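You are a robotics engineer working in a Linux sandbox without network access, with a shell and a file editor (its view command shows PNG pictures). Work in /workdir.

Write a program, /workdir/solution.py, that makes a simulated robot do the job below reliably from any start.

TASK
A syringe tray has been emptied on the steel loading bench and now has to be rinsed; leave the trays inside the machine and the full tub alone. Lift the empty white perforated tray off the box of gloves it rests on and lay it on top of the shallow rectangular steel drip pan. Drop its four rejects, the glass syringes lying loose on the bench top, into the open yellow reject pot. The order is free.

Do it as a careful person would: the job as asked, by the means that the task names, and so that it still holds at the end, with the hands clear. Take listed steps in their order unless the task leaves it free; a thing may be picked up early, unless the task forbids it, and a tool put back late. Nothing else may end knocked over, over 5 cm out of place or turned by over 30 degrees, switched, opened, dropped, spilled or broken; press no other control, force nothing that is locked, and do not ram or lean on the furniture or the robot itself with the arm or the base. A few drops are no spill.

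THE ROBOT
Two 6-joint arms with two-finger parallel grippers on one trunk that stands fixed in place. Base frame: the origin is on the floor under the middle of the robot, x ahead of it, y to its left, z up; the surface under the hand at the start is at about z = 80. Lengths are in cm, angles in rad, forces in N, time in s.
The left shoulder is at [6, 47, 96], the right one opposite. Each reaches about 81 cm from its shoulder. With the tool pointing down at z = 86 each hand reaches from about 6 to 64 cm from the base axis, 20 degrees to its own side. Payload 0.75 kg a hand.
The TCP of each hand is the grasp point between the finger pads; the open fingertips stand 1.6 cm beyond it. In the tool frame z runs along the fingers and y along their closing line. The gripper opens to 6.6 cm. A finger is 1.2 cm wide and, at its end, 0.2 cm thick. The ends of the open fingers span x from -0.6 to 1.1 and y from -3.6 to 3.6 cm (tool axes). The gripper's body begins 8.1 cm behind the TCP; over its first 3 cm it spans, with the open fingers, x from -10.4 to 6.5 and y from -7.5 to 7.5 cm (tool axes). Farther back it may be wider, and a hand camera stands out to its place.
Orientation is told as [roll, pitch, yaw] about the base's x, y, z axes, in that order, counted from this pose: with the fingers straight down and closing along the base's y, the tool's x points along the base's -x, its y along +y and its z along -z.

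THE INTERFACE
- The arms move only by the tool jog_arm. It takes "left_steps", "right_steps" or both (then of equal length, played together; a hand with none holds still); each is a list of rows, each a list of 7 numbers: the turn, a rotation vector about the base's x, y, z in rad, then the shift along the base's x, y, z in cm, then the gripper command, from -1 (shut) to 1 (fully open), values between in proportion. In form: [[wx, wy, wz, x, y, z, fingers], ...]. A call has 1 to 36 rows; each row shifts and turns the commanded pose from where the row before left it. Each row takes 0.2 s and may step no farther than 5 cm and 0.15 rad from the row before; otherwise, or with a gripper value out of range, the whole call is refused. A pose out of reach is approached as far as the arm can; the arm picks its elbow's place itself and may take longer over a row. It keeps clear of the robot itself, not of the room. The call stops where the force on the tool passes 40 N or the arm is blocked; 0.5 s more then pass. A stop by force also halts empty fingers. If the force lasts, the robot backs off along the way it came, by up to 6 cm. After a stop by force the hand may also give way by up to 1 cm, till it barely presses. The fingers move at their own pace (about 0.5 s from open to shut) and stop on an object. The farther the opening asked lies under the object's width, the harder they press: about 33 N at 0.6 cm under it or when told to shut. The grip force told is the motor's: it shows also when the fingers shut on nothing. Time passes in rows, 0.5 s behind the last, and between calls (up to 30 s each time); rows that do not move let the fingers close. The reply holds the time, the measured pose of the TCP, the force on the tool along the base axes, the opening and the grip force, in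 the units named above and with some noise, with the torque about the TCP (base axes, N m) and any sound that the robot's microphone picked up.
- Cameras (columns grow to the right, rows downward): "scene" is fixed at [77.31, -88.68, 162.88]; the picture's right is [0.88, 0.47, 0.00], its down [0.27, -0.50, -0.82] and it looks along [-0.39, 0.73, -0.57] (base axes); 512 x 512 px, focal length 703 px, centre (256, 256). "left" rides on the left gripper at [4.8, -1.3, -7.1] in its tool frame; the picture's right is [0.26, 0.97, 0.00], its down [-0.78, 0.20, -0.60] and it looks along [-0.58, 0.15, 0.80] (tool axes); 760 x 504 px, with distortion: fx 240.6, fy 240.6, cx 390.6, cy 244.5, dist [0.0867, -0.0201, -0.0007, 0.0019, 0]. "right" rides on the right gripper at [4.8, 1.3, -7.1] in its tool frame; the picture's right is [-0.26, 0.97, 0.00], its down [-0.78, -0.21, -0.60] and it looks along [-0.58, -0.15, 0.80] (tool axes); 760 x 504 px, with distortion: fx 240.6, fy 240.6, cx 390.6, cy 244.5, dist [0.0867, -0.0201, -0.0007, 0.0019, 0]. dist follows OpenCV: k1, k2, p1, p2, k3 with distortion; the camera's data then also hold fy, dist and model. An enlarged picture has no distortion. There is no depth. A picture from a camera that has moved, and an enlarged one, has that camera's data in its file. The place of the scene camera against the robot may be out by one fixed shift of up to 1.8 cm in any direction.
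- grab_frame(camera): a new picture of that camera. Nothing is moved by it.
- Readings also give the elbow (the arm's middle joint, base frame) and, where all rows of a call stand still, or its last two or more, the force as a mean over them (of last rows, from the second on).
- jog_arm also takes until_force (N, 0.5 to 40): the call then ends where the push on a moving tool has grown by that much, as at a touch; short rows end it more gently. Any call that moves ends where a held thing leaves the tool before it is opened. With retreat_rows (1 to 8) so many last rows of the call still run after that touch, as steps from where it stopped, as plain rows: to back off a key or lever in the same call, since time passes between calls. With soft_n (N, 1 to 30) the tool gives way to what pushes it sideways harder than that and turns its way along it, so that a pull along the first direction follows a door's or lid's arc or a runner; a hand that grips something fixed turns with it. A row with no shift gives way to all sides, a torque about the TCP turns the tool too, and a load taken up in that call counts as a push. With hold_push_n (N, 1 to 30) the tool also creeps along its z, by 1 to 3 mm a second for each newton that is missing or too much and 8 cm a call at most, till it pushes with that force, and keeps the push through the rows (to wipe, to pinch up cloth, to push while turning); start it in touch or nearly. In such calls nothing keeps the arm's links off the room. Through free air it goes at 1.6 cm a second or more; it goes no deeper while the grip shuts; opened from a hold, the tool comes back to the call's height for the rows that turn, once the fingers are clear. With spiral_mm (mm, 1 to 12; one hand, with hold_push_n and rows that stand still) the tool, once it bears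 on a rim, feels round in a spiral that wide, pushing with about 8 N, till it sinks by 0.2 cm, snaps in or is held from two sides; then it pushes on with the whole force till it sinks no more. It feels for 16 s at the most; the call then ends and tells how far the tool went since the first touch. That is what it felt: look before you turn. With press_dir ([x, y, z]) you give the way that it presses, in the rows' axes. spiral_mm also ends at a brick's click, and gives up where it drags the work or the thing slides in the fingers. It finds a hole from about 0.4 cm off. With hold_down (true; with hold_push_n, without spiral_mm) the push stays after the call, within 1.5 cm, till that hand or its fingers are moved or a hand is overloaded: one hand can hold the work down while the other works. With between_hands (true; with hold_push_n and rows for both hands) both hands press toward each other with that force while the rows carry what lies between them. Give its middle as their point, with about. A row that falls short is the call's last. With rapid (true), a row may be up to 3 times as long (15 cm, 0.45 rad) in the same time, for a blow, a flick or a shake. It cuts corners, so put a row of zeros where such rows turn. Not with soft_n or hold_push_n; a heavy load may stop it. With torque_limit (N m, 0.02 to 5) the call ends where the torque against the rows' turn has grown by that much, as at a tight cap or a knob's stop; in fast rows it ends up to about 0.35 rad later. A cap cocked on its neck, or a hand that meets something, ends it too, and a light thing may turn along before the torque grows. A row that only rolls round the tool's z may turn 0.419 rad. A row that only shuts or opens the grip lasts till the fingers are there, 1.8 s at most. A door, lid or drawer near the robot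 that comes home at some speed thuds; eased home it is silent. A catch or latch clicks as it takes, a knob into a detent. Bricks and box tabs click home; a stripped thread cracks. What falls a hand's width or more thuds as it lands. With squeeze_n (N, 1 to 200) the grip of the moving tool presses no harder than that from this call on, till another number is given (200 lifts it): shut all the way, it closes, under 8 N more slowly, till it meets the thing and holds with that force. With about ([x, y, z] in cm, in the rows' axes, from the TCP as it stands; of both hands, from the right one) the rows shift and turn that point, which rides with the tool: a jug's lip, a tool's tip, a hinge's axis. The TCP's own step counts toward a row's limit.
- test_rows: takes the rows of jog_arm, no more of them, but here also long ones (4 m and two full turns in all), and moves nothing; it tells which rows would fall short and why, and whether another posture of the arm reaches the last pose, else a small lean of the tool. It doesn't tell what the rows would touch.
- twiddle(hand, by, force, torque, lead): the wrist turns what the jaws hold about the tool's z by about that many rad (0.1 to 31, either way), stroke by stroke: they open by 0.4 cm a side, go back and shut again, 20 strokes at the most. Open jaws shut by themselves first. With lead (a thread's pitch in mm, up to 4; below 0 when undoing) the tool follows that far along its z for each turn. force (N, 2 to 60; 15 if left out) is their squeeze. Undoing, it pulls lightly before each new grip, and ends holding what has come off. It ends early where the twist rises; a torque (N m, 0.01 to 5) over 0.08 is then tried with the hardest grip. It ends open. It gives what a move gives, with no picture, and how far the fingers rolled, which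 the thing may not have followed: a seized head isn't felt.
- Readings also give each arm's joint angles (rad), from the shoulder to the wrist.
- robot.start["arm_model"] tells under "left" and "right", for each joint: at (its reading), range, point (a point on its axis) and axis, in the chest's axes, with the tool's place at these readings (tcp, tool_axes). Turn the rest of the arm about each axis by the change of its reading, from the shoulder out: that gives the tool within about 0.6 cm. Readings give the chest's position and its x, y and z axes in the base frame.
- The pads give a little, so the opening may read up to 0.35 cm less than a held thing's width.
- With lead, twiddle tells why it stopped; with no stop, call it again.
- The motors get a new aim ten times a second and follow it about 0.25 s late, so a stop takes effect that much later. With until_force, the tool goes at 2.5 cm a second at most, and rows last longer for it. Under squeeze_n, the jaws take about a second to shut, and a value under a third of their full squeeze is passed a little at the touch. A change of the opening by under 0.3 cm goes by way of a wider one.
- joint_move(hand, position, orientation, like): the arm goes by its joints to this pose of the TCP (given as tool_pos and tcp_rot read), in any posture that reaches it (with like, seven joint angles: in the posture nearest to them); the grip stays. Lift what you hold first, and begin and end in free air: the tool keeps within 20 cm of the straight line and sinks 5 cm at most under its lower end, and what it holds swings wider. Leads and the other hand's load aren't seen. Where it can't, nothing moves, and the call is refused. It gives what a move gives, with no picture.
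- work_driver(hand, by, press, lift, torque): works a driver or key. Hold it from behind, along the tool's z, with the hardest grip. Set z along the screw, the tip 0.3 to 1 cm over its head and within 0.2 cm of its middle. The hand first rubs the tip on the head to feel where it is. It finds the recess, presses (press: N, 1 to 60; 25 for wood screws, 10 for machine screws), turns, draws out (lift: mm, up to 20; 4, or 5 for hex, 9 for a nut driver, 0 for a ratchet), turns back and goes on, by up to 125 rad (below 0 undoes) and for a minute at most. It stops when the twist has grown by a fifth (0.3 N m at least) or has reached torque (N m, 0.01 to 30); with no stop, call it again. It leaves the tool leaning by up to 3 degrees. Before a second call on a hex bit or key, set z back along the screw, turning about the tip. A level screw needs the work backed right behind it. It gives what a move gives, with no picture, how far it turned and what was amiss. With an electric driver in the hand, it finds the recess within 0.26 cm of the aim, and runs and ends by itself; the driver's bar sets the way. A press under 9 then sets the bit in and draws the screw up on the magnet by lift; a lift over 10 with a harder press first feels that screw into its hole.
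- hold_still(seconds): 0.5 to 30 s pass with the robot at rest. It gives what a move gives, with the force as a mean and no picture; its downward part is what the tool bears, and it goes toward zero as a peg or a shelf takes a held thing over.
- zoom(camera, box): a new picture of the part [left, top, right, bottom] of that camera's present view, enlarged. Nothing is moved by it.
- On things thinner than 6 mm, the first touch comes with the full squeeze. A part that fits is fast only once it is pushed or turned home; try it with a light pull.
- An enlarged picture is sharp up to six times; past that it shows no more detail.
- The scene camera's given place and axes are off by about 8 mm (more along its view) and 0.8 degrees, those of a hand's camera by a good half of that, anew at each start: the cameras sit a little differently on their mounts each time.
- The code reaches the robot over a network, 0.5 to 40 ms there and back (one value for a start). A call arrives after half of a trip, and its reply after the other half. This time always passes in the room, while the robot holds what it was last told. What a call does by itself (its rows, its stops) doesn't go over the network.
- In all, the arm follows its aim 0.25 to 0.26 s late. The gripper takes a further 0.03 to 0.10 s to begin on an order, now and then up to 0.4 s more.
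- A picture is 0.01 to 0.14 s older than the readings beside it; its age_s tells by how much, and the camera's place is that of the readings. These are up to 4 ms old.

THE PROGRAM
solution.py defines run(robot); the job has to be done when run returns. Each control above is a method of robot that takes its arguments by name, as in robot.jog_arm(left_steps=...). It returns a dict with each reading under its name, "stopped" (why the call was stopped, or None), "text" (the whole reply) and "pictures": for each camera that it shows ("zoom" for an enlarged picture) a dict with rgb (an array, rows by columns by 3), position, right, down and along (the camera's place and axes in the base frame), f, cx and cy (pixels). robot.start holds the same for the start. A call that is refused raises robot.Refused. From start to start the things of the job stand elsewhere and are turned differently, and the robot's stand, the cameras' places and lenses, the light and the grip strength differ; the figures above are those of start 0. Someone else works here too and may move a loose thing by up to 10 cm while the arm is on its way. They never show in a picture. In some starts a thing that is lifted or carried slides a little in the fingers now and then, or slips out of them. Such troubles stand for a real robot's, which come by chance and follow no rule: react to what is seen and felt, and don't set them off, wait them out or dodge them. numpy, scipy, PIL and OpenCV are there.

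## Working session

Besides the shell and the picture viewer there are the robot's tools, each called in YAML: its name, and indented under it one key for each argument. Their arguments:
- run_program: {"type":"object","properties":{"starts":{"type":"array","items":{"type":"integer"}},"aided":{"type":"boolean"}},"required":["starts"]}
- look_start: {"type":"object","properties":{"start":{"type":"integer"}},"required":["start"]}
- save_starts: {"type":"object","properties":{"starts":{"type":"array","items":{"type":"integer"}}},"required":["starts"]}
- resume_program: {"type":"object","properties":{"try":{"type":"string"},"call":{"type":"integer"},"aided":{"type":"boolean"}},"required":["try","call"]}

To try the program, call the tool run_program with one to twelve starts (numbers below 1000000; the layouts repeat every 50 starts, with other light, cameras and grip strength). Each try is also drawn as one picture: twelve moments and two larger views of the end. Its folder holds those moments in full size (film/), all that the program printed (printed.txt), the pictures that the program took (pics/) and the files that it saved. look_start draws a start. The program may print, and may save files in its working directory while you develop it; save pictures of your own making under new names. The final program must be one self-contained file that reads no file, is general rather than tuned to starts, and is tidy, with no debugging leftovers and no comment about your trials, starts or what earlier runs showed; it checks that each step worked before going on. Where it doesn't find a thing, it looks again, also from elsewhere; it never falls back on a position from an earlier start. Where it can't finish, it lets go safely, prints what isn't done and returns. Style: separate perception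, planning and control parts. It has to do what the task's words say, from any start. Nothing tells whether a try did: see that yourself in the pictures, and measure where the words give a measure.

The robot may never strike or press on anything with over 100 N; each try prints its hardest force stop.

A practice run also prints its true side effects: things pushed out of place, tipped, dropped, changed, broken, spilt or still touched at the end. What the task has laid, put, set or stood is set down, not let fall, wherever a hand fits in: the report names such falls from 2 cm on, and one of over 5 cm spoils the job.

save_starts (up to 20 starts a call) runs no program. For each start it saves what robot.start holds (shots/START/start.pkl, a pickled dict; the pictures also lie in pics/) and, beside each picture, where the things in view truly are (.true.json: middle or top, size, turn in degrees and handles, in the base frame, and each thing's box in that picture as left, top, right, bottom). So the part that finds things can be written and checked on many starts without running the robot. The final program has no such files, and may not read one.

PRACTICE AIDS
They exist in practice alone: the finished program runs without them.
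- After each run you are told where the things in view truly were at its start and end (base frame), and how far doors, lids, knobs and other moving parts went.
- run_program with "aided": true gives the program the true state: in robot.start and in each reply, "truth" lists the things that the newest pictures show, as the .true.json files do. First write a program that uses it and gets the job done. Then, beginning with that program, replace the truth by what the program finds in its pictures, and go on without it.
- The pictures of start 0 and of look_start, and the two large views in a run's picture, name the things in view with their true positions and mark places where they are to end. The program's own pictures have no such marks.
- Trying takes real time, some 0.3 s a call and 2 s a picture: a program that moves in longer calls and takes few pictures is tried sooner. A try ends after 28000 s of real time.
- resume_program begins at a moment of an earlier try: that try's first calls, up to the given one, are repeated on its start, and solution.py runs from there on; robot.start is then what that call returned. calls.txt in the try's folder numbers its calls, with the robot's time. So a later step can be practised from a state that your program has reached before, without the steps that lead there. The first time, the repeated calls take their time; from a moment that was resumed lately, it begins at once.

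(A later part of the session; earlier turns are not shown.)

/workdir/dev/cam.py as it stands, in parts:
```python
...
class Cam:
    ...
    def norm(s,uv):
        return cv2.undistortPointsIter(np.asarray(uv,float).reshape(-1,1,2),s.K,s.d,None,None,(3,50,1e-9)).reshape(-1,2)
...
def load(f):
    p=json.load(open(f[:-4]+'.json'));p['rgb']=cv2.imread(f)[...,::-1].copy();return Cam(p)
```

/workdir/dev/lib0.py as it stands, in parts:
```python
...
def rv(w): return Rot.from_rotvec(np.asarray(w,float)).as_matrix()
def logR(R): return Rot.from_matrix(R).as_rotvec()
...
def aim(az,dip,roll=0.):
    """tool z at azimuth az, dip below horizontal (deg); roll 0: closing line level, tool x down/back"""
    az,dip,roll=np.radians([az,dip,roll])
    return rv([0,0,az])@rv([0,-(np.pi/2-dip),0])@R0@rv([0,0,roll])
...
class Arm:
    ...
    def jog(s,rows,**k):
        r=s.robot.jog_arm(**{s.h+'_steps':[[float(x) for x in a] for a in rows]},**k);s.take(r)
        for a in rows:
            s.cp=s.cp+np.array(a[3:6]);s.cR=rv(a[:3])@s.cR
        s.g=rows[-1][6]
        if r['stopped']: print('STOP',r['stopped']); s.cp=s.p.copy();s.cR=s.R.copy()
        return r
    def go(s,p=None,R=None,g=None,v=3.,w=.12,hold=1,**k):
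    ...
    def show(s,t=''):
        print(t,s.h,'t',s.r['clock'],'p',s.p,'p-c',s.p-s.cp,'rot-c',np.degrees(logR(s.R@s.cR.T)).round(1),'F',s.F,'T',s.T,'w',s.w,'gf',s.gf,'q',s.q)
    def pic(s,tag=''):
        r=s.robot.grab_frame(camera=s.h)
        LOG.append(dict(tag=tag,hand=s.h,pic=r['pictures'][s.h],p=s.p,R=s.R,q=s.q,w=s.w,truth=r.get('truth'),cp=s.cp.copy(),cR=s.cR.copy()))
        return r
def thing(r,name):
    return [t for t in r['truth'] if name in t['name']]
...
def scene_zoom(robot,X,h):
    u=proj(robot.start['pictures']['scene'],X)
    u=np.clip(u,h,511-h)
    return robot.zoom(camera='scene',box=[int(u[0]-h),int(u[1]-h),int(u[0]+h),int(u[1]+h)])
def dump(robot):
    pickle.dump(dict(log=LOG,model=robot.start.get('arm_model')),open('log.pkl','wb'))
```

```bash
cd /workdir; cat > dev/e2.py <<'E'
def servo(A,p,R=None,tol=.15,n=3):
    for i in range(n):
        e=np.array(p)-A.p
        if np.linalg.norm(e)<tol:break
        A.go(A.cp+e,None if R is None else rv(logR(R@A.R.T))@A.cR,hold=1)
def run(robot):
    L=Arm(robot,'left');A=Arm(robot,'right')
    L.go([30,50,115])
    S=sorted([np.array(t['centre']) for t in thing(robot.start,'sample')],key=lambda c:-c[1])
    pot=np.array(thing(robot.start,'pot')[0]['centre'])
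    for k,c in enumerate(S):
        A.go([c[0],c[1],100],aim(0,90),g=0.);A.pic('high')
        A.go([c[0],c[1],86]);servo(A,[c[0],c[1],86],aim(0,90));A.show('hover');A.pic('hover')
        scene_zoom(robot,c+[0,0,2],43)
        r=A.jog([[0,0,0,0,0,-.4,0.]]*20,until_force=[3,5,8,4][k]);A.show('touch');print(r['text'][:300])
        A.go();A.show('zero')
        A.pic('down');scene_zoom(robot,c+[0,0,2],43)
        if k in(1,2): A.go(A.cp+[0,0,.3]);A.show('up')
        A.jog([[0,0,0,0,0,0,-1]],squeeze_n=[10,15,20,200][k]);A.show('shut')
        A.go();A.show('shut')
        A.go(A.cp+[0,0,5],v=1.5);A.show('lift');A.pic('lift');scene_zoom(robot,c+[0,0,5],43)
        A.go([c[0],c[1],100])
        dip=62
        az=np.degrees(np.arctan2(pot[1]+47,pot[0]-6))
        A.go([pot[0],pot[1],99],aim(az,dip));servo(A,[pot[0],pot[1],99]);A.show('over');A.pic('over')
        A.go(A.cp+[0,0,-[4,5,6,7][k]]);A.show('in');scene_zoom(robot,pot+[0,0,6],70)
        r=A.go(g=-.2,hold=3);A.show('open');print([l for l in r['text'].split('\n') if 'sound' in l]);r=A.pic('dropped')
        print([(t['name'],t['centre']) for t in r['truth'] if 'sample' in t['name'] or 'cap' in t['name']])
        A.go(A.cp+[0,0,8])
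    dump(robot)
E
cat dev/lib0.py dev/e2.py > solution.py
```

```text
(no output)
```

run_program:
  starts: [2]
  aided: true

```text
start 2: the program ran to its end; ended at 109 s after 113 calls; force stops 0; side effects: none; picture: runs/006_start2/film.png
truly, at the start (base frame, cm): empty syringe tray middle [52.0, 23.0, 87.5], turned -90.0 degrees; steel drip pan middle [45.9, -4.8, 81.4], turned 60.0 degrees; sound sample syringe middle [25.9, -3.0, 80.5], turned -90.0 degrees; reject pot middle [31.3, 15.6, 85.9], turned 94.0 degrees; sound sample syringe middle [25.9, -8.0, 80.5], turned -90.0 degrees; sound sample syringe middle [25.9, -13.0, 80.5], turned -90.0 degrees; cracked sample syringe middle [25.9, -18.0, 80.5], turned -90.0 degrees; tip cap middle [22.5, -8.0, 80.4], turned -90.0 degrees; tip cap middle [22.5, -13.0, 80.4], turned -90.0 degrees; tip cap middle [22.5, -3.0, 80.4], turned -90.0 degrees; tip cap middle [22.5, -18.0, 80.4], turned -90.0 degrees; magnifying glass middle [51.5, 69.5, 80.9], turned -85.0 degrees; sponge middle [51.0, 50.0, 81.6]; batch card middle [63.0, 72.0, 80.0], turned -86.0 degrees; wiping cloth middle [57.8, 91.8, 80.1]
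truly, at the end (base frame, cm): empty syringe tray middle [52.0, 23.0, 87.5], turned -90.0 degrees; steel drip pan middle [45.9, -4.8, 81.4], turned 60.0 degrees; sound sample syringe middle [25.9, -3.0, 80.5], turned -90.0 degrees; reject pot middle [31.0, 14.6, 85.9], turned 98.0 degrees; sound sample syringe middle [25.7, -11.0, 80.5], turned -65.0 degrees; cracked sample syringe middle [25.9, -18.0, 80.5], turned -90.0 degrees; box of nitrile gloves middle [52.0, 23.0, 83.3], turned 0.0 degrees; sponge middle [51.0, 50.0, 81.6]; magnifying glass middle [51.5, 69.5, 80.9], turned -85.0 degrees
truly, parts that move: right bench drawer slides from 0 (shut) to 340 (open) mm: 0 at the start, 0 to 0 on the way, 0 at the end
ot-c [-3.7  3.  -4.1] F [ -5.3 -10.3  -2.3] T [-0.1  -0.06 -0.01] w 2.61 gf 0.1 q [ 1.185  0.92   0.     0.688 -0.009  1.126  0.077]
[]
[('sound sample syringe', [25.9, -3.0, 80.5]), ('cracked sample syringe', [25.9, -18.0, 80.5])]
hover right t 91.8 p [ 25.87 -18.02  86.01] p-c [-1.72 -8.14 -2.18] rot-c [-0.9  1.7 -4.4] F [ -7.2 -13.   -0.4] T [ 0.29 -0.12 -0.02] w 3.28 gf 0.1 q [0.97  0.187 0.    2.042 0.    0.913 0.967]
STOP stopped in row 4 (right hand): the force on the tool changed by as much as was asked; the commanded pose now lies on the row's line, as far along as the tool got
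touch right t 93.1 p [ 25.85 -18.    85.2 ] p-c [0. 0. 0.] rot-c [0. 0. 0.] F [-1.1 -3.2 -4. ] T [ 0.27 -0.08 -0.02] w 3.28 gf 0.0 q [0.97  0.211 0.    2.042 0.    0.902 0.967]
clock: 93.1
left_tool_pos: [30.32, 50.05, 114.99]
left_tcp_rot: [-0.014, 0.049, 0.0]
left_wrist_force: [0.3, -0.4, 0.0]
left_ft_torque: [0.0, -0.01, 0.03]
left_gripper_width: 6.58
left_grasp_force: 0.0
left_joint angles: [-0.129, -0.304, 0.0, 1.585, 0.007, 1.909, -0.127]
left_elbow: [2.98, 46.52, 12
zero right t 94.0 p [ 25.85 -17.98  85.22] p-c [0.   0.02 0.02] rot-c [ 0.1 -0.1 -0. ] F [-0.9 -2.5 -4.2] T [ 0.25 -0.09  0.  ] w 3.28 gf 0.1 q [0.97  0.211 0.    2.042 0.    0.902 0.969]
shut right t 95.1 p [ 25.85 -17.96  85.23] p-c [0.   0.04 0.03] rot-c [ 0.1  0.  -0.1] F [-0.3  1.2 -1.2] T [-0.29  0.1   0.05] w 0.01 gf 25.4 q [0.97  0.211 0.    2.04  0.    0.902 0.969]
shut right t 96.0 p [ 25.86 -17.95  85.23] p-c [0.01 0.05 0.03] rot-c [ 0.1 -0.1 -0.2] F [ 0.5  0.6 -1.7] T [-0.26  0.1   0.02] w 0.01 gf 25.5 q [0.97  0.211 0.    2.04  0.    0.902 0.969]
lift right t 97.5 p [ 25.75 -18.14  89.5 ] p-c [-0.1  -0.14 -0.7 ] rot-c [-0.9  0.5 -0.2] F [ 0.3 -1.6 -9.2] T [ 0.31 -0.09 -0.05] w 0.01 gf 26.4 q [ 0.972  0.134  0.     1.979 -0.002  1.061  0.972]
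over right t 104.4 p [31.19 13.9  98.59] p-c [-0.11 -7.39 -1.02] rot-c [-0.6  2.7 -4.2] F [1.7 0.  1.5] T [-0.35  0.04 -0.06] w 0.01 gf 25.5 q [1.176 1.023 0.    0.211 0.007 1.449 0.072]
in right t 105.8 p [30.96 13.55 89.23] p-c [-0.34 -7.74 -3.38] rot-c [-2.5  3.4 -4.1] F [13.4 33.9  0.2] T [-0.35  0.05 -0.02] w 0.01 gf 26.5 q [1.176 0.911 0.    0.737 0.009 1.07  0.066]
open right t 107.9 p [30.94 13.63 89.25] p-c [-0.36 -7.66 -3.36] rot-c [-2.3  3.5 -4.1] F [ 1.1  2.2 -0.6] T [ 0.23 -0.21  0.  ] w 2.57 gf 0.0 q [1.178 0.909 0.    0.74  0.012 1.063 0.066]
[]
[('sound sample syringe', [25.9, -3.0, 80.5]), ('cracked sample syringe', [25.9, -18.0, 80.5])]
```

```bash
cd /workdir/runs/006_start2; grep -v "^left_\|^clock" printed.txt | cut -c1-220
```

```text
hover right t 7.8 p [25.89 -2.98 85.93] p-c [-0.16 -0.46  0.16] rot-c [ 0.1 -0.2 -0.2] F [ -6.4 -17.2  -0.2] T [ 0.23 -0.01 -0.04] w 3.27 gf 0.0 q [ 1.148  0.562  0.     1.431 -0.003  1.152  1.148]
STOP stopped in row 3 (right hand): the force on the tool changed by as much as was asked; the commanded pose now lies on the row's line, as far along as the tool got
touch right t 9.0 p [25.86 -2.96 85.72] p-c [0. 0. 0.] rot-c [0. 0. 0.] F [-2.8 -5.9 -1.8] T [ 0.26 -0.22 -0.02] w 3.27 gf 0.1 q [ 1.148  0.567  0.     1.431 -0.002  1.15   1.148]
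zero right t 9.9 p [25.86 -2.95 85.73] p-c [0.   0.01 0.01] rot-c [ 0.1 -0.   0. ] F [ 0.1 -0.9 -1.7] T [ 0.15 -0.1   0.04] w 3.27 gf 0.1 q [ 1.148  0.567  0.     1.431 -0.002  1.15   1.148]
shut right t 12.5 p [25.83 -3.06 85.83] p-c [-0.03 -0.1   0.11] rot-c [-0.4  0.   0.1] F [-1.6 -5.3 -1. ] T [-0.03  0.1   0.  ] w 0.01 gf 0.0 q [ 1.148  0.567  0.     1.428 -0.005  1.162  1.15 ]
shut right t 13.4 p [25.83 -3.05 85.84] p-c [-0.03 -0.09  0.12] rot-c [-0.4  0.   0.1] F [-0.9 -5.3 -0.6] T [ 0.01  0.09 -0.01] w 0.01 gf 0.1 q [ 1.15   0.567  0.     1.426 -0.005  1.162  1.15 ]
lift right t 15.0 p [25.81 -3.12 89.29] p-c [-0.05 -0.16 -1.43] rot-c [-1.9  0.7  0.1] F [ 0.  -1.4 -8.5] T [ 0.31 -0.03 -0.01] w 0.01 gf 0.1 q [ 1.148  0.539  0.     1.351 -0.005  1.293  1.15 ]
over right t 21.5 p [30.3  12.61 99.25] p-c [ -4.07 -12.24   1.43] rot-c [ -3.2   5.  -11.1] F [-2.  -5.9  1.4] T [ 0.24 -0.17 -0.07] w 0.01 gf 0.1 q [ 1.194  0.997  0.     0.222 -0.031  1.524  0.208]
in right t 22.7 p [30.22 12.49 92.74] p-c [ -4.15 -12.36  -1.08] rot-c [ -5.4   5.7 -10.9] F [14.2 35.9  3.4] T [-0.31  0.15  0.  ] w 0.01 gf 0.2 q [ 1.194  0.901  0.     0.621 -0.03   1.26   0.209]
open right t 25.3 p [30.25 12.39 91.99] p-c [ -4.12 -12.46  -1.83] rot-c [ -5.7   5.5 -10.8] F [-2.6 -8.  -4.3] T [0.18 0.02 0.05] w 2.6 gf 0.0 q [ 1.194  0.899  0.     0.648 -0.035  1.239  0.209]
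[]
[('sound sample syringe', [25.9, -3.0, 80.5]), ('cracked sample syringe', [25.9, -18.0, 80.5])]
hover right t 34.9 p [25.92 -8.03 85.74] p-c [ -4.23 -13.17  -2.27] rot-c [ -3.4   4.5 -11.4] F [ 1.6  2.  -2.1] T [-0.28  0.12  0.02] w 3.29 gf 0.1 q [ 1.1    0.431  0.     1.665 -0.002  1.051  1.096]
STOP stopped in row 4 (right hand): the force on the tool changed by as much as was asked; the commanded pose now lies on the row's line, as far along as the tool got
touch right t 36.4 p [26.12 -7.75 85.62] p-c [0. 0. 0.] rot-c [0. 0. 0.] F [ 1.5 -0.6  0. ] T [ 0.34 -0.07 -0.04] w 3.29 gf 0.0 q [ 1.1    0.431  0.     1.669 -0.003  1.028  1.1  ]
zero right t 37.3 p [25.99 -7.9  85.65] p-c [-0.13 -0.15  0.03] rot-c [-0.5  0.3 -0.3] F [-1.2 -6.1 -1.5] T [ 0.32 -0.04 -0.02] w 3.29 gf 0.0 q [ 1.1    0.431  0.     1.669 -0.002  1.038  1.103]
up right t 38.3 p [25.92 -7.96 85.65] p-c [-0.2  -0.21 -0.27] rot-c [-0.8  0.5 -0.3] F [-0.3 -2.5 -3. ] T [ 0.31 -0.08  0.  ] w 3.29 gf 0.1 q [ 1.101  0.431  0.     1.669 -0.003  1.044  1.105]
shut right t 40.3 p [25.8  -8.02 85.69] p-c [-0.32 -0.27 -0.23] rot-c [-1.1  0.5 -0.2] F [-3.3 -9.2 -3.6] T [ 0.32 -0.06 -0.05] w 0.06 gf 0.0 q [ 1.103  0.431  0.     1.667 -0.003  1.052  1.105]
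shut right t 41.2 p [25.81 -8.   85.72] p-c [-0.31 -0.25 -0.2 ] rot-c [-1.1  0.5 -0.2] F [-3.3 -8.3 -3.9] T [ 0.3  -0.07 -0.08] w 0.06 gf 0.1 q [ 1.103  0.431  0.     1.665 -0.003  1.052  1.105]
lift right t 42.7 p [25.85 -7.96 89.62] p-c [-0.27 -0.21 -1.3 ] rot-c [-2.1  1.  -0.2] F [ 0.  -0.9 -9.6] T [ 0.24 -0.17  0.03] w 0.06 gf 0.1 q [ 1.103  0.387  0.     1.593 -0.003  1.19   1.105]
over right t 49.1 p [30.5  13.1  98.84] p-c [ -3.07 -10.03   0.76] rot-c [-2.8  3.7 -7.6] F [-2.5 -7.1  0.5] T [ 0.2  -0.21 -0.03] w 0.06 gf 0.1 q [ 1.19   1.002  0.     0.232 -0.023  1.489  0.141]
in right t 50.3 p [30.37 13.08 91.53] p-c [ -3.2  -10.05  -1.55] rot-c [-4.5  4.2 -7.3] F [14.5 36.   1.9] T [-0.31  0.11  0.05] w 0.06 gf 0.1 q [ 1.19   0.909  0.     0.651 -0.021  1.196  0.143]
open right t 52.8 p [30.43 13.21 91.65] p-c [-3.14 -9.92 -1.43] rot-c [-4.1  4.2 -7.2] F [ 6.3 16.3  5.2] T [-0.31  0.07 -0.04] w 2.69 gf 0.1 q [ 1.192  0.909  0.     0.649 -0.021  1.19   0.143]
[]
[('sound sample syringe', [25.9, -3.0, 80.5]), ('cracked sample syringe', [25.9, -18.0, 80.5])]
hover right t 62.6 p [ 25.92 -12.95  85.74] p-c [ -3.31 -10.48  -1.68] rot-c [-2.6  3.4 -7.9] F [-0.6 -2.4 -1.1] T [-0.33  0.11  0.06] w 3.28 gf 0.1 q [1.04  0.311 0.    1.864 0.003 0.97  1.038]
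STOP stopped in row 13 (right hand): the force on the tool changed by as much as was asked; the commanded pose now lies on the row's line, as far along as the tool got
touch right t 65.7 p [ 26.23 -12.4   82.45] p-c [0. 0. 0.] rot-c [0. 0. 0.] F [ 2.8  2.9 -0.6] T [ 0.25 -0.11 -0.05] w 3.28 gf 0.1 q [1.042 0.375 0.    1.894 0.002 0.845 1.04 ]
zero right t 66.7 p [ 26.22 -12.41  82.46] p-c [-0.01 -0.01  0.01] rot-c [-0.   0.   0.1] F [2.1 2.4 0.1] T [ 0.28 -0.08 -0.02] w 3.28 gf 0.0 q [1.042 0.375 0.    1.894 0.002 0.846 1.04 ]
up right t 67.7 p [ 26.13 -12.55  82.46] p-c [-0.1  -0.15 -0.29] rot-c [-0.4  0.3  0.1] F [ 0.4  0.4 -4. ] T [ 0.3  -0.08 -0.04] w 3.28 gf 0.1 q [1.042 0.375 0.    1.894 0.002 0.853 1.04 ]
shut right t 69.8 p [ 26.13 -12.54  82.48] p-c [-0.1  -0.14 -0.27] rot-c [-0.4  0.3  0.1] F [ 2.1  2.9 -2.9] T [-0.05  0.09  0.04] w 0.03 gf 21.0 q [1.042 0.375 0.    1.894 0.002 0.853 1.04 ]
shut right t 70.8 p [ 26.13 -12.54  82.48] p-c [-0.1  -0.14 -0.27] rot-c [-0.4  0.3  0.1] F [ 1.9  2.4 -2.1] T [-0.05  0.03  0.07] w 0.03 gf 21.0 q [1.042 0.375 0.    1.894 0.002 0.853 1.04 ]
lift right t 72.3 p [ 25.96 -12.89  86.67] p-c [-0.27 -0.49 -1.08] rot-c [-1.4  0.8  0.1] F [-0.4 -1.1 -9.5] T [ 0.24 -0.18  0.04] w 0.03 gf 21.1 q [1.042 0.295 0.    1.854 0.002 0.995 1.04 ]
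over right t 79.1 p [30.92 13.71 98.66] p-c [-1.38 -7.74 -1.28] rot-c [-1.4  2.3 -4.3] F [-1.6 -6.7  1.5] T [ 0.27 -0.15 -0.01] w 0.03 gf 21.3 q [ 1.183  1.011  0.     0.229 -0.009  1.454  0.079]
in right t 80.4 p [30.76 13.56 90.16] p-c [-1.54 -7.89 -3.78] rot-c [-3.6  3.1 -4.1] F [15.3 35.3  0. ] T [-0.28  0.11  0.04] w 0.03 gf 21.0 q [ 1.185  0.92   0.     0.682 -0.007  1.129  0.077]
open right t 82.9 p [30.74 13.53 90.03] p-c [-1.56 -7.92 -3.91] rot-c [-3.7  3.  -4.1] F [ -5.3 -10.3  -2.3] T [-0.1  -0.06 -0.01] w 2.61 gf 0.1 q [ 1.185  0.92   0.     0.688 -0.009  1.126  0.077]
[]
[('sound sample syringe', [25.9, -3.0, 80.5]), ('cracked sample syringe', [25.9, -18.0, 80.5])]
hover right t 91.8 p [ 25.87 -18.02  86.01] p-c [-1.72 -8.14 -2.18] rot-c [-0.9  1.7 -4.4] F [ -7.2 -13.   -0.4] T [ 0.29 -0.12 -0.02] w 3.28 gf 0.1 q [0.97  0.187 0.    2.042 0.    0.913 0.967]
STOP stopped in row 4 (right hand): the force on the tool changed by as much as was asked; the commanded pose now lies on the row's line, as far along as the tool got
touch right t 93.1 p [ 25.85 -18.    85.2 ] p-c [0. 0. 0.] rot-c [0. 0. 0.] F [-1.1 -3.2 -4. ] T [ 0.27 -0.08 -0.02] w 3.28 gf 0.0 q [0.97  0.211 0.    2.042 0.    0.902 0.967]
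zero right t 94.0 p [ 25.85 -17.98  85.22] p-c [0.   0.02 0.02] rot-c [ 0.1 -0.1 -0. ] F [-0.9 -2.5 -4.2] T [ 0.25 -0.09  0.  ] w 3.28 gf 0.1 q [0.97  0.211 0.    2.042 0.    0.902 0.969]
shut right t 95.1 p [ 25.85 -17.96  85.23] p-c [0.   0.04 0.03] rot-c [ 0.1  0.  -0.1] F [-0.3  1.2 -1.2] T [-0.29  0.1   0.05] w 0.01 gf 25.4 q [0.97  0.211 0.    2.04  0.    0.902 0.969]
shut right t 96.0 p [ 25.86 -17.95  85.23] p-c [0.01 0.05 0.03] rot-c [ 0.1 -0.1 -0.2] F [ 0.5  0.6 -1.7] T [-0.26  0.1   0.02] w 0.01 gf 25.5 q [0.97  0.211 0.    2.04  0.    0.902 0.969]
lift right t 97.5 p [ 25.75 -18.14  89.5 ] p-c [-0.1  -0.14 -0.7 ] rot-c [-0.9  0.5 -0.2] F [ 0.3 -1.6 -9.2] T [ 0.31 -0.09 -0.05] w 0.01 gf 26.4 q [ 0.972  0.134  0.     1.979 -0.002  1.061  0.972]
over right t 104.4 p [31.19 13.9  98.59] p-c [-0.11 -7.39 -1.02] rot-c [-0.6  2.7 -4.2] F [1.7 0.  1.5] T [-0.35  0.04 -0.06] w 0.01 gf 25.5 q [1.176 1.023 0.    0.211 0.007 1.449 0.072]
in right t 105.8 p [30.96 13.55 89.23] p-c [-0.34 -7.74 -3.38] rot-c [-2.5  3.4 -4.1] F [13.4 33.9  0.2] T [-0.35  0.05 -0.02] w 0.01 gf 26.5 q [1.176 0.911 0.    0.737 0.009 1.07  0.066]
open right t 107.9 p [30.94 13.63 89.25] p-c [-0.36 -7.66 -3.36] rot-c [-2.3  3.5 -4.1] F [ 1.1  2.2 -0.6] T [ 0.23 -0.21  0.  ] w 2.57 gf 0.0 q [1.178 0.909 0.    0.74  0.012 1.063 0.066]
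[]
[('sound sample syringe', [25.9, -3.0, 80.5]), ('cracked sample syringe', [25.9, -18.0, 80.5])]
```

```bash
cd /workdir/dev; mkdir -p src; cat > src/a_geom.py <<'E'
import cv2
import numpy as np
from scipy.optimize import least_squares
from scipy.spatial import cKDTree
from scipy.spatial.transform import Rotation

# Lengths are in cm and angles in rad. A pose is a 4 x 4 matrix in the base frame.
BENCH_Z = 80.0
BOX_HALF, BOX_HEIGHT = np.array([10.75, 6.1]), 6.6
PAN_HALF, PAN_HEIGHT = np.array([8.5, 10.0]), 2.8
POT_RADIUS, POT_HEIGHT = 5.4, 11.7
TRAY_HALF, TRAY_HEIGHT = np.array([10.6, 12.0]), 1.9
HOLE_GRID, HOLE_PITCH = np.array([16, 20]), np.array([1.16, 1.01])
FINGER_TIP = 1.6
FULL_OPENING = 6.6
UP = np.array([0.0, 0.0, 1.0])
TOOL_DOWN = np.diag([-1.0, 1.0, -1.0])


# --------------------------------------------------------------------------- geometry

def turn(vector):
    return Rotation.from_rotvec(np.asarray(vector, float)).as_matrix()


def turn_vector(matrix):
    return Rotation.from_matrix(matrix).as_rotvec()


def make_pose(position, axes=np.eye(3)):
    pose = np.eye(4)
    pose[:3, :3], pose[:3, 3] = axes, position
    return pose


def flat_pose(xy, z, yaw=0.0):
    return make_pose([xy[0], xy[1], z], turn(yaw * UP))


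def shifted(pose, shift):
    return make_pose(pose[:3, 3] + shift, pose[:3, :3])


def turned_about(pose, point, vector):
    axes = turn(vector)
    return make_pose(point - axes @ point, axes) @ pose


def transform(pose, points):
    return np.asarray(points, float) @ pose[:3, :3].T + pose[:3, 3]


def inverse(pose):
    return np.linalg.inv(pose)


def length(vector):
    return np.linalg.norm(vector, axis=-1)


def heading(azimuth):
    return np.array([np.cos(azimuth), np.sin(azimuth), 0.0])


def azimuth_of(vector):
    return np.arctan2(vector[1], vector[0])


def wrap(angle, period=2 * np.pi):
    return (angle + period / 2) % period - period / 2


def tilt_of(pose):
    return np.arccos(np.clip(pose[2, 2], -1, 1))


def levelling(normal):
    """The smallest rotation that turns a normal upright."""
    axis = np.cross(normal, UP)
    return turn(axis * np.arctan2(length(axis), normal[2]) / max(length(axis), 1e-9))


def tool_axes(azimuth, dip, roll=0.0):
    """Tool pointing along azimuth, dip under the horizon; at roll 0 its fingers close level."""
    return turn(azimuth * UP) @ turn([0, dip - np.pi / 2, 0]) @ TOOL_DOWN @ turn(roll * UP)


def pose_gap(start, end):
    """The shift and the rotation vector that lead from one pose to another."""
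    return end[:3, 3] - start[:3, 3], turn_vector(end[:3, :3] @ start[:3, :3].T)


def blend(start, end, share):
    shift, rotation = pose_gap(start, end)
    return make_pose(start[:3, 3] + share * shift, turn(share * rotation) @ start[:3, :3])


E
cat > src/b_cam.py <<'E'
# --------------------------------------------------------------------------- perception

class Camera:
    """A picture with the pose and the lens of the camera that took it."""

    def __init__(self, picture):
        self.rgb = np.asarray(picture["rgb"])[..., :3].astype(np.float32)
        u, _, vt = np.linalg.svd(np.array([picture[k] for k in ("right", "down", "along")], float).T)
        self.pose = make_pose(picture["position"], u @ vt)
        self.focal = np.array([picture["f"], picture.get("fy", picture["f"])], float)
        self.centre = np.array([picture["cx"], picture["cy"]], float)
        self.dist = np.array(picture.get("dist", np.zeros(5)), float)
        self.size = np.array(self.rgb.shape[1::-1])

    def project(self, points):
        """Pixels of points; those behind or far beside the camera get a negative column."""
        local = transform(inverse(self.pose), points)
        depth = np.maximum(local[..., 2], 1e-3)
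        x, y = local[..., 0] / depth, local[..., 1] / depth
        beside = x * x + y * y > 3.5
        x, y = np.where(beside, 0, x), np.where(beside, 0, y)
        r2 = x * x + y * y
        k1, k2, p1, p2, k3 = self.dist
        gain = 1 + r2 * (k1 + r2 * (k2 + r2 * k3))
        pixels = np.stack([x * gain + 2 * p1 * x * y + p2 * (r2 + 2 * x * x),
                           y * gain + 2 * p2 * x * y + p1 * (r2 + 2 * y * y)], -1) * self.focal + self.centre
        return np.where(beside[..., None], -1e4, pixels)

    def sees(self, points):
        pixels = self.project(points)
        return np.all((pixels >= 1) & (pixels <= self.size - 2), axis=-1)

    def sample(self, points, image=None):
        """Values of the picture (or of an image of its size) at a 2-D array of points."""
        pixels = (self.project(points) - 0.5).astype(np.float32)
        return cv2.remap(self.rgb if image is None else image, pixels, None, cv2.INTER_LINEAR,
                         borderMode=cv2.BORDER_REPLICATE)


class PlanView:
    """A picture redrawn on the x-y plane of a pose, at `scale` pixels a cm."""

    def __init__(self, camera, plane, half, scale):
        self.plane, self.scale = plane, scale
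        self.half = np.broadcast_to(np.asarray(half, float), 2)
        x, y = np.meshgrid(*[np.arange(-h, h, 1 / scale) for h in self.half])
        self.points = transform(plane, np.stack([x, y, np.zeros_like(x)], -1))
        self.rgb = camera.sample(self.points)
        self.seen = camera.sees(self.points)
        self.grey = self.rgb.mean(axis=2)

    def blur(self, image, sigma):
        return cv2.GaussianBlur(image, (0, 0), sigma * self.scale)

    def local(self, pixels):
        return np.asarray(pixels, float) / self.scale - self.half

    def world(self, local):
        local = np.atleast_2d(local)
        return transform(self.plane, np.c_[local, np.zeros(len(local))])

    def read(self, image, local):
        pixels = ((np.asarray(local) + self.half) * self.scale).astype(np.float32)
        return cv2.remap(image, pixels.reshape(1, -1, 2), None, cv2.INTER_LINEAR)[0]


def peaks(score, radius, least):
    """Local maxima of an image as (column, row), to a fraction of a pixel, strongest first."""
    top = (score >= cv2.dilate(score, np.ones((2 * radius + 1,) * 2, np.uint8))) & (score > least)
    row, col = np.nonzero(top[1:-1, 1:-1])
    order = np.argsort(-score[row + 1, col + 1])
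    row, col = row[order] + 1, col[order] + 1

    def offset(before, after):
        return 0.5 * (after - before) / np.maximum(2 * score[row, col] - before - after, 1e-9)

    return np.c_[col + offset(score[row, col - 1], score[row, col + 1]),
                 row + offset(score[row - 1, col], score[row + 1, col])]


E
cat > src/c_tray.py <<'E'
def tray_holes():
    """Grid numbers of the tray's holes: every other node of the grid."""
    nodes = np.indices(HOLE_GRID).reshape(2, -1).T
    return nodes[nodes.sum(axis=1) % 2 == 1]


def hole_places(numbers):
    return np.c_[(numbers - (HOLE_GRID - 1) / 2) * HOLE_PITCH, np.zeros(len(numbers))]


def hole_contrast(view):
    """How much darker each place of a plan view is than the ring around it."""
    core, ring = view.blur(view.grey, 0.25), view.blur(view.grey, 0.6)
    return np.where(view.seen, (ring - core) / (ring + 30), 0).astype(np.float32)


def grow_lattice(spots, seed, tree):
    """Numbers the spots that continue the staggered grid around a seed; None if there is none."""
    distance, near = tree.query(spots[seed], 5)
    if distance[1] < 1.0 or distance[4] > 2.1:
        return None
    arms = spots[near[1:]] - spots[seed]
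    order = np.argsort(np.arctan2(arms[:, 1], arms[:, 0]))
    if length(arms[order[:2]] + arms[order[2:]]).max() > 0.2:
        return None
    members = np.r_[seed, near[1:][order]]
    numbers = np.array([[0, 0], [1, 1], [-1, 1], [-1, -1], [1, -1]], float)
    for _ in range(12):
        if len(members) < 15:
            affine = np.linalg.lstsq(np.c_[spots[members], np.ones(len(members))], numbers, rcond=None)[0]
            mapping = np.vstack([affine.T, [0, 0, 1]])
        else:
            mapping = cv2.findHomography(spots[members], numbers)[0]
        if mapping is None:
            return None
        mapped = cv2.perspectiveTransform(spots[None], mapping)[0]
        diagonal = np.array([[1, 1], [1, -1]])
        nodes = np.round(mapped @ diagonal / 2) @ diagonal
        good = (length(mapped - nodes) < 0.22) & (cKDTree(numbers).query(nodes)[0] < 3.2)
        if good.sum() < 5:
            return None
        members, numbers = np.nonzero(good)[0], nodes[good]
    return members, numbers


def fit_grid_pose(camera, model, seen, plane):
    """Pose of flat model points, given where their sight lines cross a nearby plane."""
    local = transform(inverse(plane), seen)[:, :2]
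    a, b = model[:, :2] - model[:, :2].mean(axis=0), local - local.mean(axis=0)
    yaw = np.arctan2((a[:, 0] * b[:, 1] - a[:, 1] * b[:, 0]).sum(), (a * b).sum())
    start = plane @ flat_pose(local.mean(axis=0) - (turn(yaw * UP) @ model.mean(axis=0))[:2], 0, yaw)
    eye, to_plane = transform(inverse(plane), camera.pose[:3, 3]), inverse(plane) @ start

    def misfit(step):
        rays = transform(to_plane @ make_pose(step[:3], turn(step[3:])), model) - eye
        return (eye[:2] - rays[:, :2] * eye[2] / rays[:, 2:] - local).ravel()

    fit = least_squares(misfit, np.zeros(6), loss="cauchy", f_scale=0.03, x_scale=[1, 1, 1, 0.1, 0.1, 0.1])
    return start @ make_pose(fit.x[:3], turn(fit.x[3:])), np.median(length(fit.fun.reshape(-1, 2)))


def locate_grid(camera, view, spots, numbers):
    """Pose of the tray's top face from a numbered patch of its holes."""
    fits = []
    for nodes in (numbers, numbers @ np.array([[0, 1], [-1, 0]])):
        nodes = nodes - nodes[np.argmin(length(nodes - nodes.mean(axis=0)))] + [7, 10]
        pose, misfit = fit_grid_pose(camera, hole_places(nodes), view.world(spots), view.plane)
        fits.append((tilt_of(inverse(view.plane) @ pose) + 3 * misfit, pose))
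    patch = min(fits, key=lambda fit: fit[0])[1]
    view = PlanView(camera, patch, 24, 8)
    contrast = hole_contrast(view)
    holes = hole_places(tray_holes())[:, :2]
    bright = view.blur(view.grey, 0.25) > 0.75 * np.percentile(view.read(view.grey, holes + [HOLE_PITCH[0], 0]), 75)
    evidence = np.where(bright & view.seen & (contrast < 0.04), -0.1, np.clip(contrast, 0, 0.15)).astype(np.float32)
    shifts = [np.array([i, j]) * HOLE_PITCH for i in range(-7, 8) for j in range(-9, 10) if (i + j) % 2 == 0]
    shift = max(shifts, key=lambda s: view.read(evidence, holes + s).sum())
    pose = patch @ flat_pose(shift, 0)
    spots = view.local(peaks(contrast, 4, 0.07))
    distance, nearest = cKDTree(holes + shift).query(spots)
    good = distance < 0.25
    if good.sum() < 30 or view.read(evidence, holes + shift).sum() < 3:
        return None
    pose, misfit = fit_grid_pose(camera, hole_places(tray_holes())[nearest[good]], view.world(spots[good]), pose)
    return (pose, good.sum()) if misfit < 0.08 else None


def find_tray(camera, guess, half=20):
    """Pose of the tray's top face (y along its length), sought about the plane of a guess."""
    if transform(inverse(guess), camera.pose[:3, 3])[2] < 1.5:
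        return None
    view = PlanView(camera, guess, half, 8)
    spots = view.local(peaks(hole_contrast(view), 4, 0.07))
    if len(spots) < 30:
        return None
    tree, tried = cKDTree(spots), np.zeros(len(spots), bool)
    for seed in np.argsort(length(spots)):
        lattice = None if tried[seed] else grow_lattice(spots, seed, tree)
        if lattice is None or len(lattice[0]) < 25:
            continue
        tried[lattice[0]] = True
        found = locate_grid(camera, view, spots[lattice[0]], lattice[1])
        if found is not None:
            pose = found[0]
            return pose @ flat_pose([0, 0], 0, np.pi * (pose[:3, 0] @ guess[:3, 0] < 0))
    return None


E
cat > t2.py <<'E'
import pickle,json,time,sys
exec(''.join(open(f'src/{n}.py').read() for n in ['a_geom','b_cam','c_tray']))
np.set_printoptions(precision=2,suppress=True,linewidth=170)
def truth(s):
    th={}
    for c in ['scene','right','left']:
        for t in json.load(open(f'../shots/{s}/pics/000_{c}.true.json'))['things']: th[(t['name'],tuple(t['centre']))]=t
    return list(th.values())
def camerr(c,T,Ttrue):
    C=Ttrue@inverse(T)@c.pose
    d,r=pose_gap(c.pose,C);return d,np.degrees(r)
if __name__=='__main__':
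  sizes=set()
  for s in range(40):
    d=pickle.load(open(f'../shots/{s}/start.pkl','rb'));th=truth(s)
    sizes|={(t['name'],tuple(t['size']),tuple(t['foot_top_z'])) for t in th if 'size' in t and ('syr' in t['name'] or 'p' == t['name'].split()[-1][0] or 'box' in t['name'])}
    tr=[t for t in th if 'empty' in t['name']][0];Tt=flat_pose(tr['centre'],88.5)
    o=f'{s}'
    for cn in['scene','left','right']:
        c=Camera(d['pictures'][cn]);t0=time.time()
        T=find_tray(c,flat_pose([50,10],88.5),(32,50)) if cn=='scene' else find_tray(c,Tt)
        if T is None:o+=f' | {cn} none';continue
        e=camerr(c,T,Tt);o+=f' | {cn} {e[0]} {e[1]}'
        if cn!='scene':
            tool=make_pose(d[cn+'_tool_pos']);o+=f" tcp {(Tt@inverse(T)@tool)[:3,3]-tool[:3,3]} at {tool[:2,3].round()}"
    print(o,round(time.time()-t0,2))
  print(sizes)
  for l in pickle.load(open('../runs/005_start2/log.pkl','rb'))['log']:
    c=Camera(l['pic']);Tt=flat_pose([52,23],88.5);T=find_tray(c,Tt)
    if T is None:print(None);continue
    tool=make_pose(l['p'],l['R']);print(camerr(c,T,Tt),(Tt@inverse(T)@tool)[:3,3]-tool[:3,3],l['q'])
E
python3 t2.py
```

```text
0 | scene [-0.85  1.3   0.63] [-0.99  0.08  0.18] | left [0.91 0.1  0.39] [1.11 2.58 2.79] tcp [0.51 0.46 0.21] at [28.  9.] | right none 0.06
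1 | scene [-1.72 -0.31  0.14] [-0.3  -0.19  0.72] | left [-0.05 -0.28  1.06] [0.65 0.27 0.7 ] tcp [-0.1  -0.14  1.05] at [29.  4.] | right none 0.12
2 | scene [ 0.06 -0.57  0.72] [ 0.21  0.68 -0.64] | left none | right none 0.06
3 | scene [ 0.06 -1.08 -0.46] [ 0.26 -0.35  0.16] | left [ -6.62 -10.04   0.26] [ 2.31  2.39 -1.69] tcp [-6.89 -9.88  0.12] at [31. 74.] | right none 0.24
4 | scene [-0.4   1.3   0.18] [0.4  0.11 0.08] | left none | right none 0.09
5 | scene [ 0.83 -0.12 -0.39] [-0.99  0.4   0.4 ] | left none | right none 0.08
6 | scene [-0.33  1.23  0.38] [-0.26 -0.82  0.5 ] | left none | right none 0.06
7 | scene [ 0.13 -1.76 -0.85] [ 0.11 -1.01  0.03] | left none | right none 0.06
8 | scene [ 1.22 -0.4   0.3 ] [ 0.29 -0.31  0.43] | left none | right none 0.08
9 | scene [-0.14 -0.32  0.99] [-0.56 -0.22  0.27] | left none | right none 0.07
10 | scene [ 0.37  0.92 -0.23] [0.31 0.53 0.02] | left [ 0.51 -1.06 -0.81] [ 1.01 -3.9   1.03] tcp [ 0.95 -0.85 -0.44] at [26. 12.] | right none 0.06
11 | scene [1.44 0.   0.81] [ 0.41 -0.1  -0.51] | left none | right [-6.   -0.72  0.44] [ 1.89 -0.4   1.99] tcp [-5.92 -0.32  0.44] at [28. -9.] 0.26
12 | scene [-0.86 -0.13 -0.01] [-0.24  1.18  0.31] | left [ 5.17 -5.57  0.62] [-2.31 -0.14 -1.46] tcp [ 5.21 -5.98  0.6 ] at [31. 73.] | right none 0.22
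13 | scene [ 0.27 -1.27  0.69] [ 0.13 -0.1   0.12] | left [-0.09 -0.13 -0.27] [ 4.08 -2.8  -5.  ] tcp [ 0.36 -0.08  0.07] at [31. 17.] | right none 0.07
14 | scene [1.21 1.2  0.52] [-0.2   0.25 -0.08] | left none | right none 0.06
15 | scene [ 0.6  -0.7  -0.31] [ 0.71 -0.27 -0.45] | left [0.49 0.41 0.97] [1.28 1.84 1.87] tcp [0.21 0.72 0.86] at [29.  5.] | right none 0.08
16 | scene [1.3  0.51 0.23] [-0.19 -0.13 -0.55] | left none | right none 0.06
17 | scene [-0.83 -0.96 -0.52] [ 0.03 -0.13  0.32] | left none | right [ 4.99 11.42  0.5 ] [ 1.08 -0.01 -2.25] tcp [ 4.93 11.37  0.47] at [ 30. -19.] 0.22
18 | scene [-1.31  0.51  0.72] [ 0.53  0.47 -0.61] | left none | right none 0.11
19 | scene [-0.03  0.14  0.64] [ 0.14 -0.17  0.37] | left [ 0.16  0.   -0.23] [-0.37  0.06 -1.93] tcp [ 0.2  -0.2  -0.24] at [28.  8.] | right none 0.07
20 | scene [ 0.35 -1.49  1.91] [-0.55  0.49 -0.73] | left none | right none 0.1
21 | scene [ 0.08 -0.67 -0.4 ] [ 0.26 -0.51  0.2 ] | left none | right none 0.07
22 | scene [-0.93  1.25 -1.44] [-0.02  0.36 -0.2 ] | left none | right none 0.06
23 | scene [ 1.38  0.4  -0.3 ] [-0.59 -0.22  0.21] | left [ 0.17  0.52 -0.38] [ 0.21  0.01 -3.82] tcp [ 0.25  0.22 -0.37] at [28.  7.] | right none 0.06
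24 | scene [-1.56 -0.67 -0.47] [-0.58 -0.52  0.38] | left [ 0.13 -5.81 -0.39] [-5.33 -3.48  1.01] tcp [ 0.54 -6.39 -0.18] at [34. 70.] | right none 0.06
25 | scene [-1.48 -0.25 -0.34] [ 0.3   0.21 -0.72] | left none | right none 0.05
26 | scene [-0.08  1.16 -0.17] [ 0.43  0.49 -0.17] | left [ 0.87  0.16 -0.23] [ 0.66 -0.36  0.72] tcp [ 0.89  0.3  -0.19] at [28.  7.] | right none 0.24
27 | scene [ 0.53 -1.14 -0.02] [0.21 0.47 0.6 ] | left none | right none 0.15
28 | scene [0.16 1.19 1.77] [0.19 1.05 0.  ] | left none | right none 0.07
29 | scene [ 0.1   0.55 -0.44] [ 0.34  0.08 -0.19] | left none | right none 0.25
30 | scene [0.78 0.85 0.95] [-0.23 -0.2   0.33] | left none | right none 0.07
31 | scene [2.11 1.28 0.67] [ 0.41  0.23 -0.54] | left none | right none 0.06
32 | scene [0.05 1.62 0.04] [-0.28  0.4   0.14] | left none | right none 0.11
33 | scene [ 1.48 -0.15  0.53] [ 0.52 -0.06 -0.44] | left none | right none 0.28
34 | scene [ 1.17 -0.62  1.05] [-0.3  -0.28 -0.09] | left [-0.16  0.25 -0.03] [-1.01  1.19  0.77] tcp [-0.33  0.18 -0.15] at [26. 12.] | right none 0.09
35 | scene [ 0.4  -1.1   0.92] [-0.51 -0.38  0.49] | left [-0.28  0.29  0.52] [-0.05  3.15  1.36] tcp [-0.71  0.39  0.28] at [30. 18.] | right none 0.07
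36 | scene [ 0.95 -0.17 -0.06] [-0.06  0.13  0.4 ] | left none | right [-4.91  5.74  1.45] [-1.72 -0.5   0.38] tcp [-4.84  5.56  1.54] at [ 26. -13.] 0.22
37 | scene [-1.86  1.18 -1.27] [-0.42 -0.7   0.48] | left [0.56 0.95 0.9 ] [ 0.65  3.37 -1.89] tcp [0.19 0.88 0.65] at [28.  8.] | right [0.43 5.57 0.84] [-1.12 -2.85 -1.28] tcp [0.75 5.32 1.11] at [ 28. -22.] 0.25
38 | scene [-0.41  1.65  0.64] [0.26 0.3  0.2 ] | left [ 1.04  0.87 -0.94] [ 2.5  -0.01 -1.76] tcp [ 1.09  1.02 -0.88] at [30. 19.] | right none 0.11
39 | scene [0.17 0.43 0.59] [-0.27  0.05 -0.65] | left none | right none 0.08
{('box of nitrile gloves', (21.5, 12.2, 6.6), (80.0, 86.6)), ('steel drip pan', (20.0, 17.0, 2.8), (80.0, 82.8)), ('sound sample syringe', (1.2, 1.1, 6.6), (79.8, 81.1)), ('cracked sample syringe', (1.2, 1.1, 6.6), (79.8, 81.1)), ('reject pot', (10.8, 10.8, 11.7), (80.0, 91.7)), ('empty syringe tray', (24.0, 21.2, 1.9), (86.6, 88.5))}
(array([ 0.  , -0.2 ,  0.08]), array([ 4.12, -0.44, -0.29])) [0.07 0.27 0.23] [ 0.55  0.39  0.    1.03 -0.02  1.72  0.55]
(array([ 0.16, -0.04,  0.14]), array([ 4.18, -0.49, -1.22])) [0.26 0.36 0.31] [ 0.62  0.23  0.    1.45 -0.02  1.5   0.62]
(array([ 0.1 , -0.29,  0.11]), array([ 4.33, -0.07, -1.17])) [0.14 0.28 0.24] [0.5  0.56 0.   1.08 0.15 1.82 0.51]
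(array([ 0.17, -0.4 ,  0.66]), array([ 4.97,  0.04, -0.51])) [0.12 0.22 0.27] [ 0.37  0.52  0.    0.95  0.01  1.7  -1.2 ]
(array([ 0.14, -0.05,  0.29]), array([ 4.7 ,  0.87, -1.58])) [-0.05  0.23 -0.11] [ 0.29  0.15  0.    1.52  0.17  1.18 -0.54]
(array([-0.2 , -0.16,  0.03]), array([ 3.62,  1.63, -3.67])) [-0.61 -0.44 -0.5 ] [-0.02 -0.27  0.    2.29  0.87  0.77 -1.39]
(array([-0.02, -0.73,  0.06]), array([ 3.66,  0.87, -3.12])) [-0.49 -0.46 -0.42] [-0.03 -0.27  0.    2.29  0.89  0.8  -2.98]
(array([-0.07, -0.79,  0.04]), array([ 3.57,  0.88, -3.24])) [-0.56 -0.54 -0.43] [-0.05 -0.27  0.    2.31  0.95  0.79 -3.06]
(array([-0.45, -0.39, -0.1 ]), array([ 2.65,  1.46, -4.65])) [-1.   -0.82 -0.54] [-0.26 -0.06  0.    2.31  1.32  1.21 -2.04]
(array([-0.84, -0.92, -0.15]), array([ 1.13,  0.05, -5.54])) [-1.05 -1.65 -0.2 ] [-0.23 -0.08  0.    2.6   1.92  1.16 -0.97]
```

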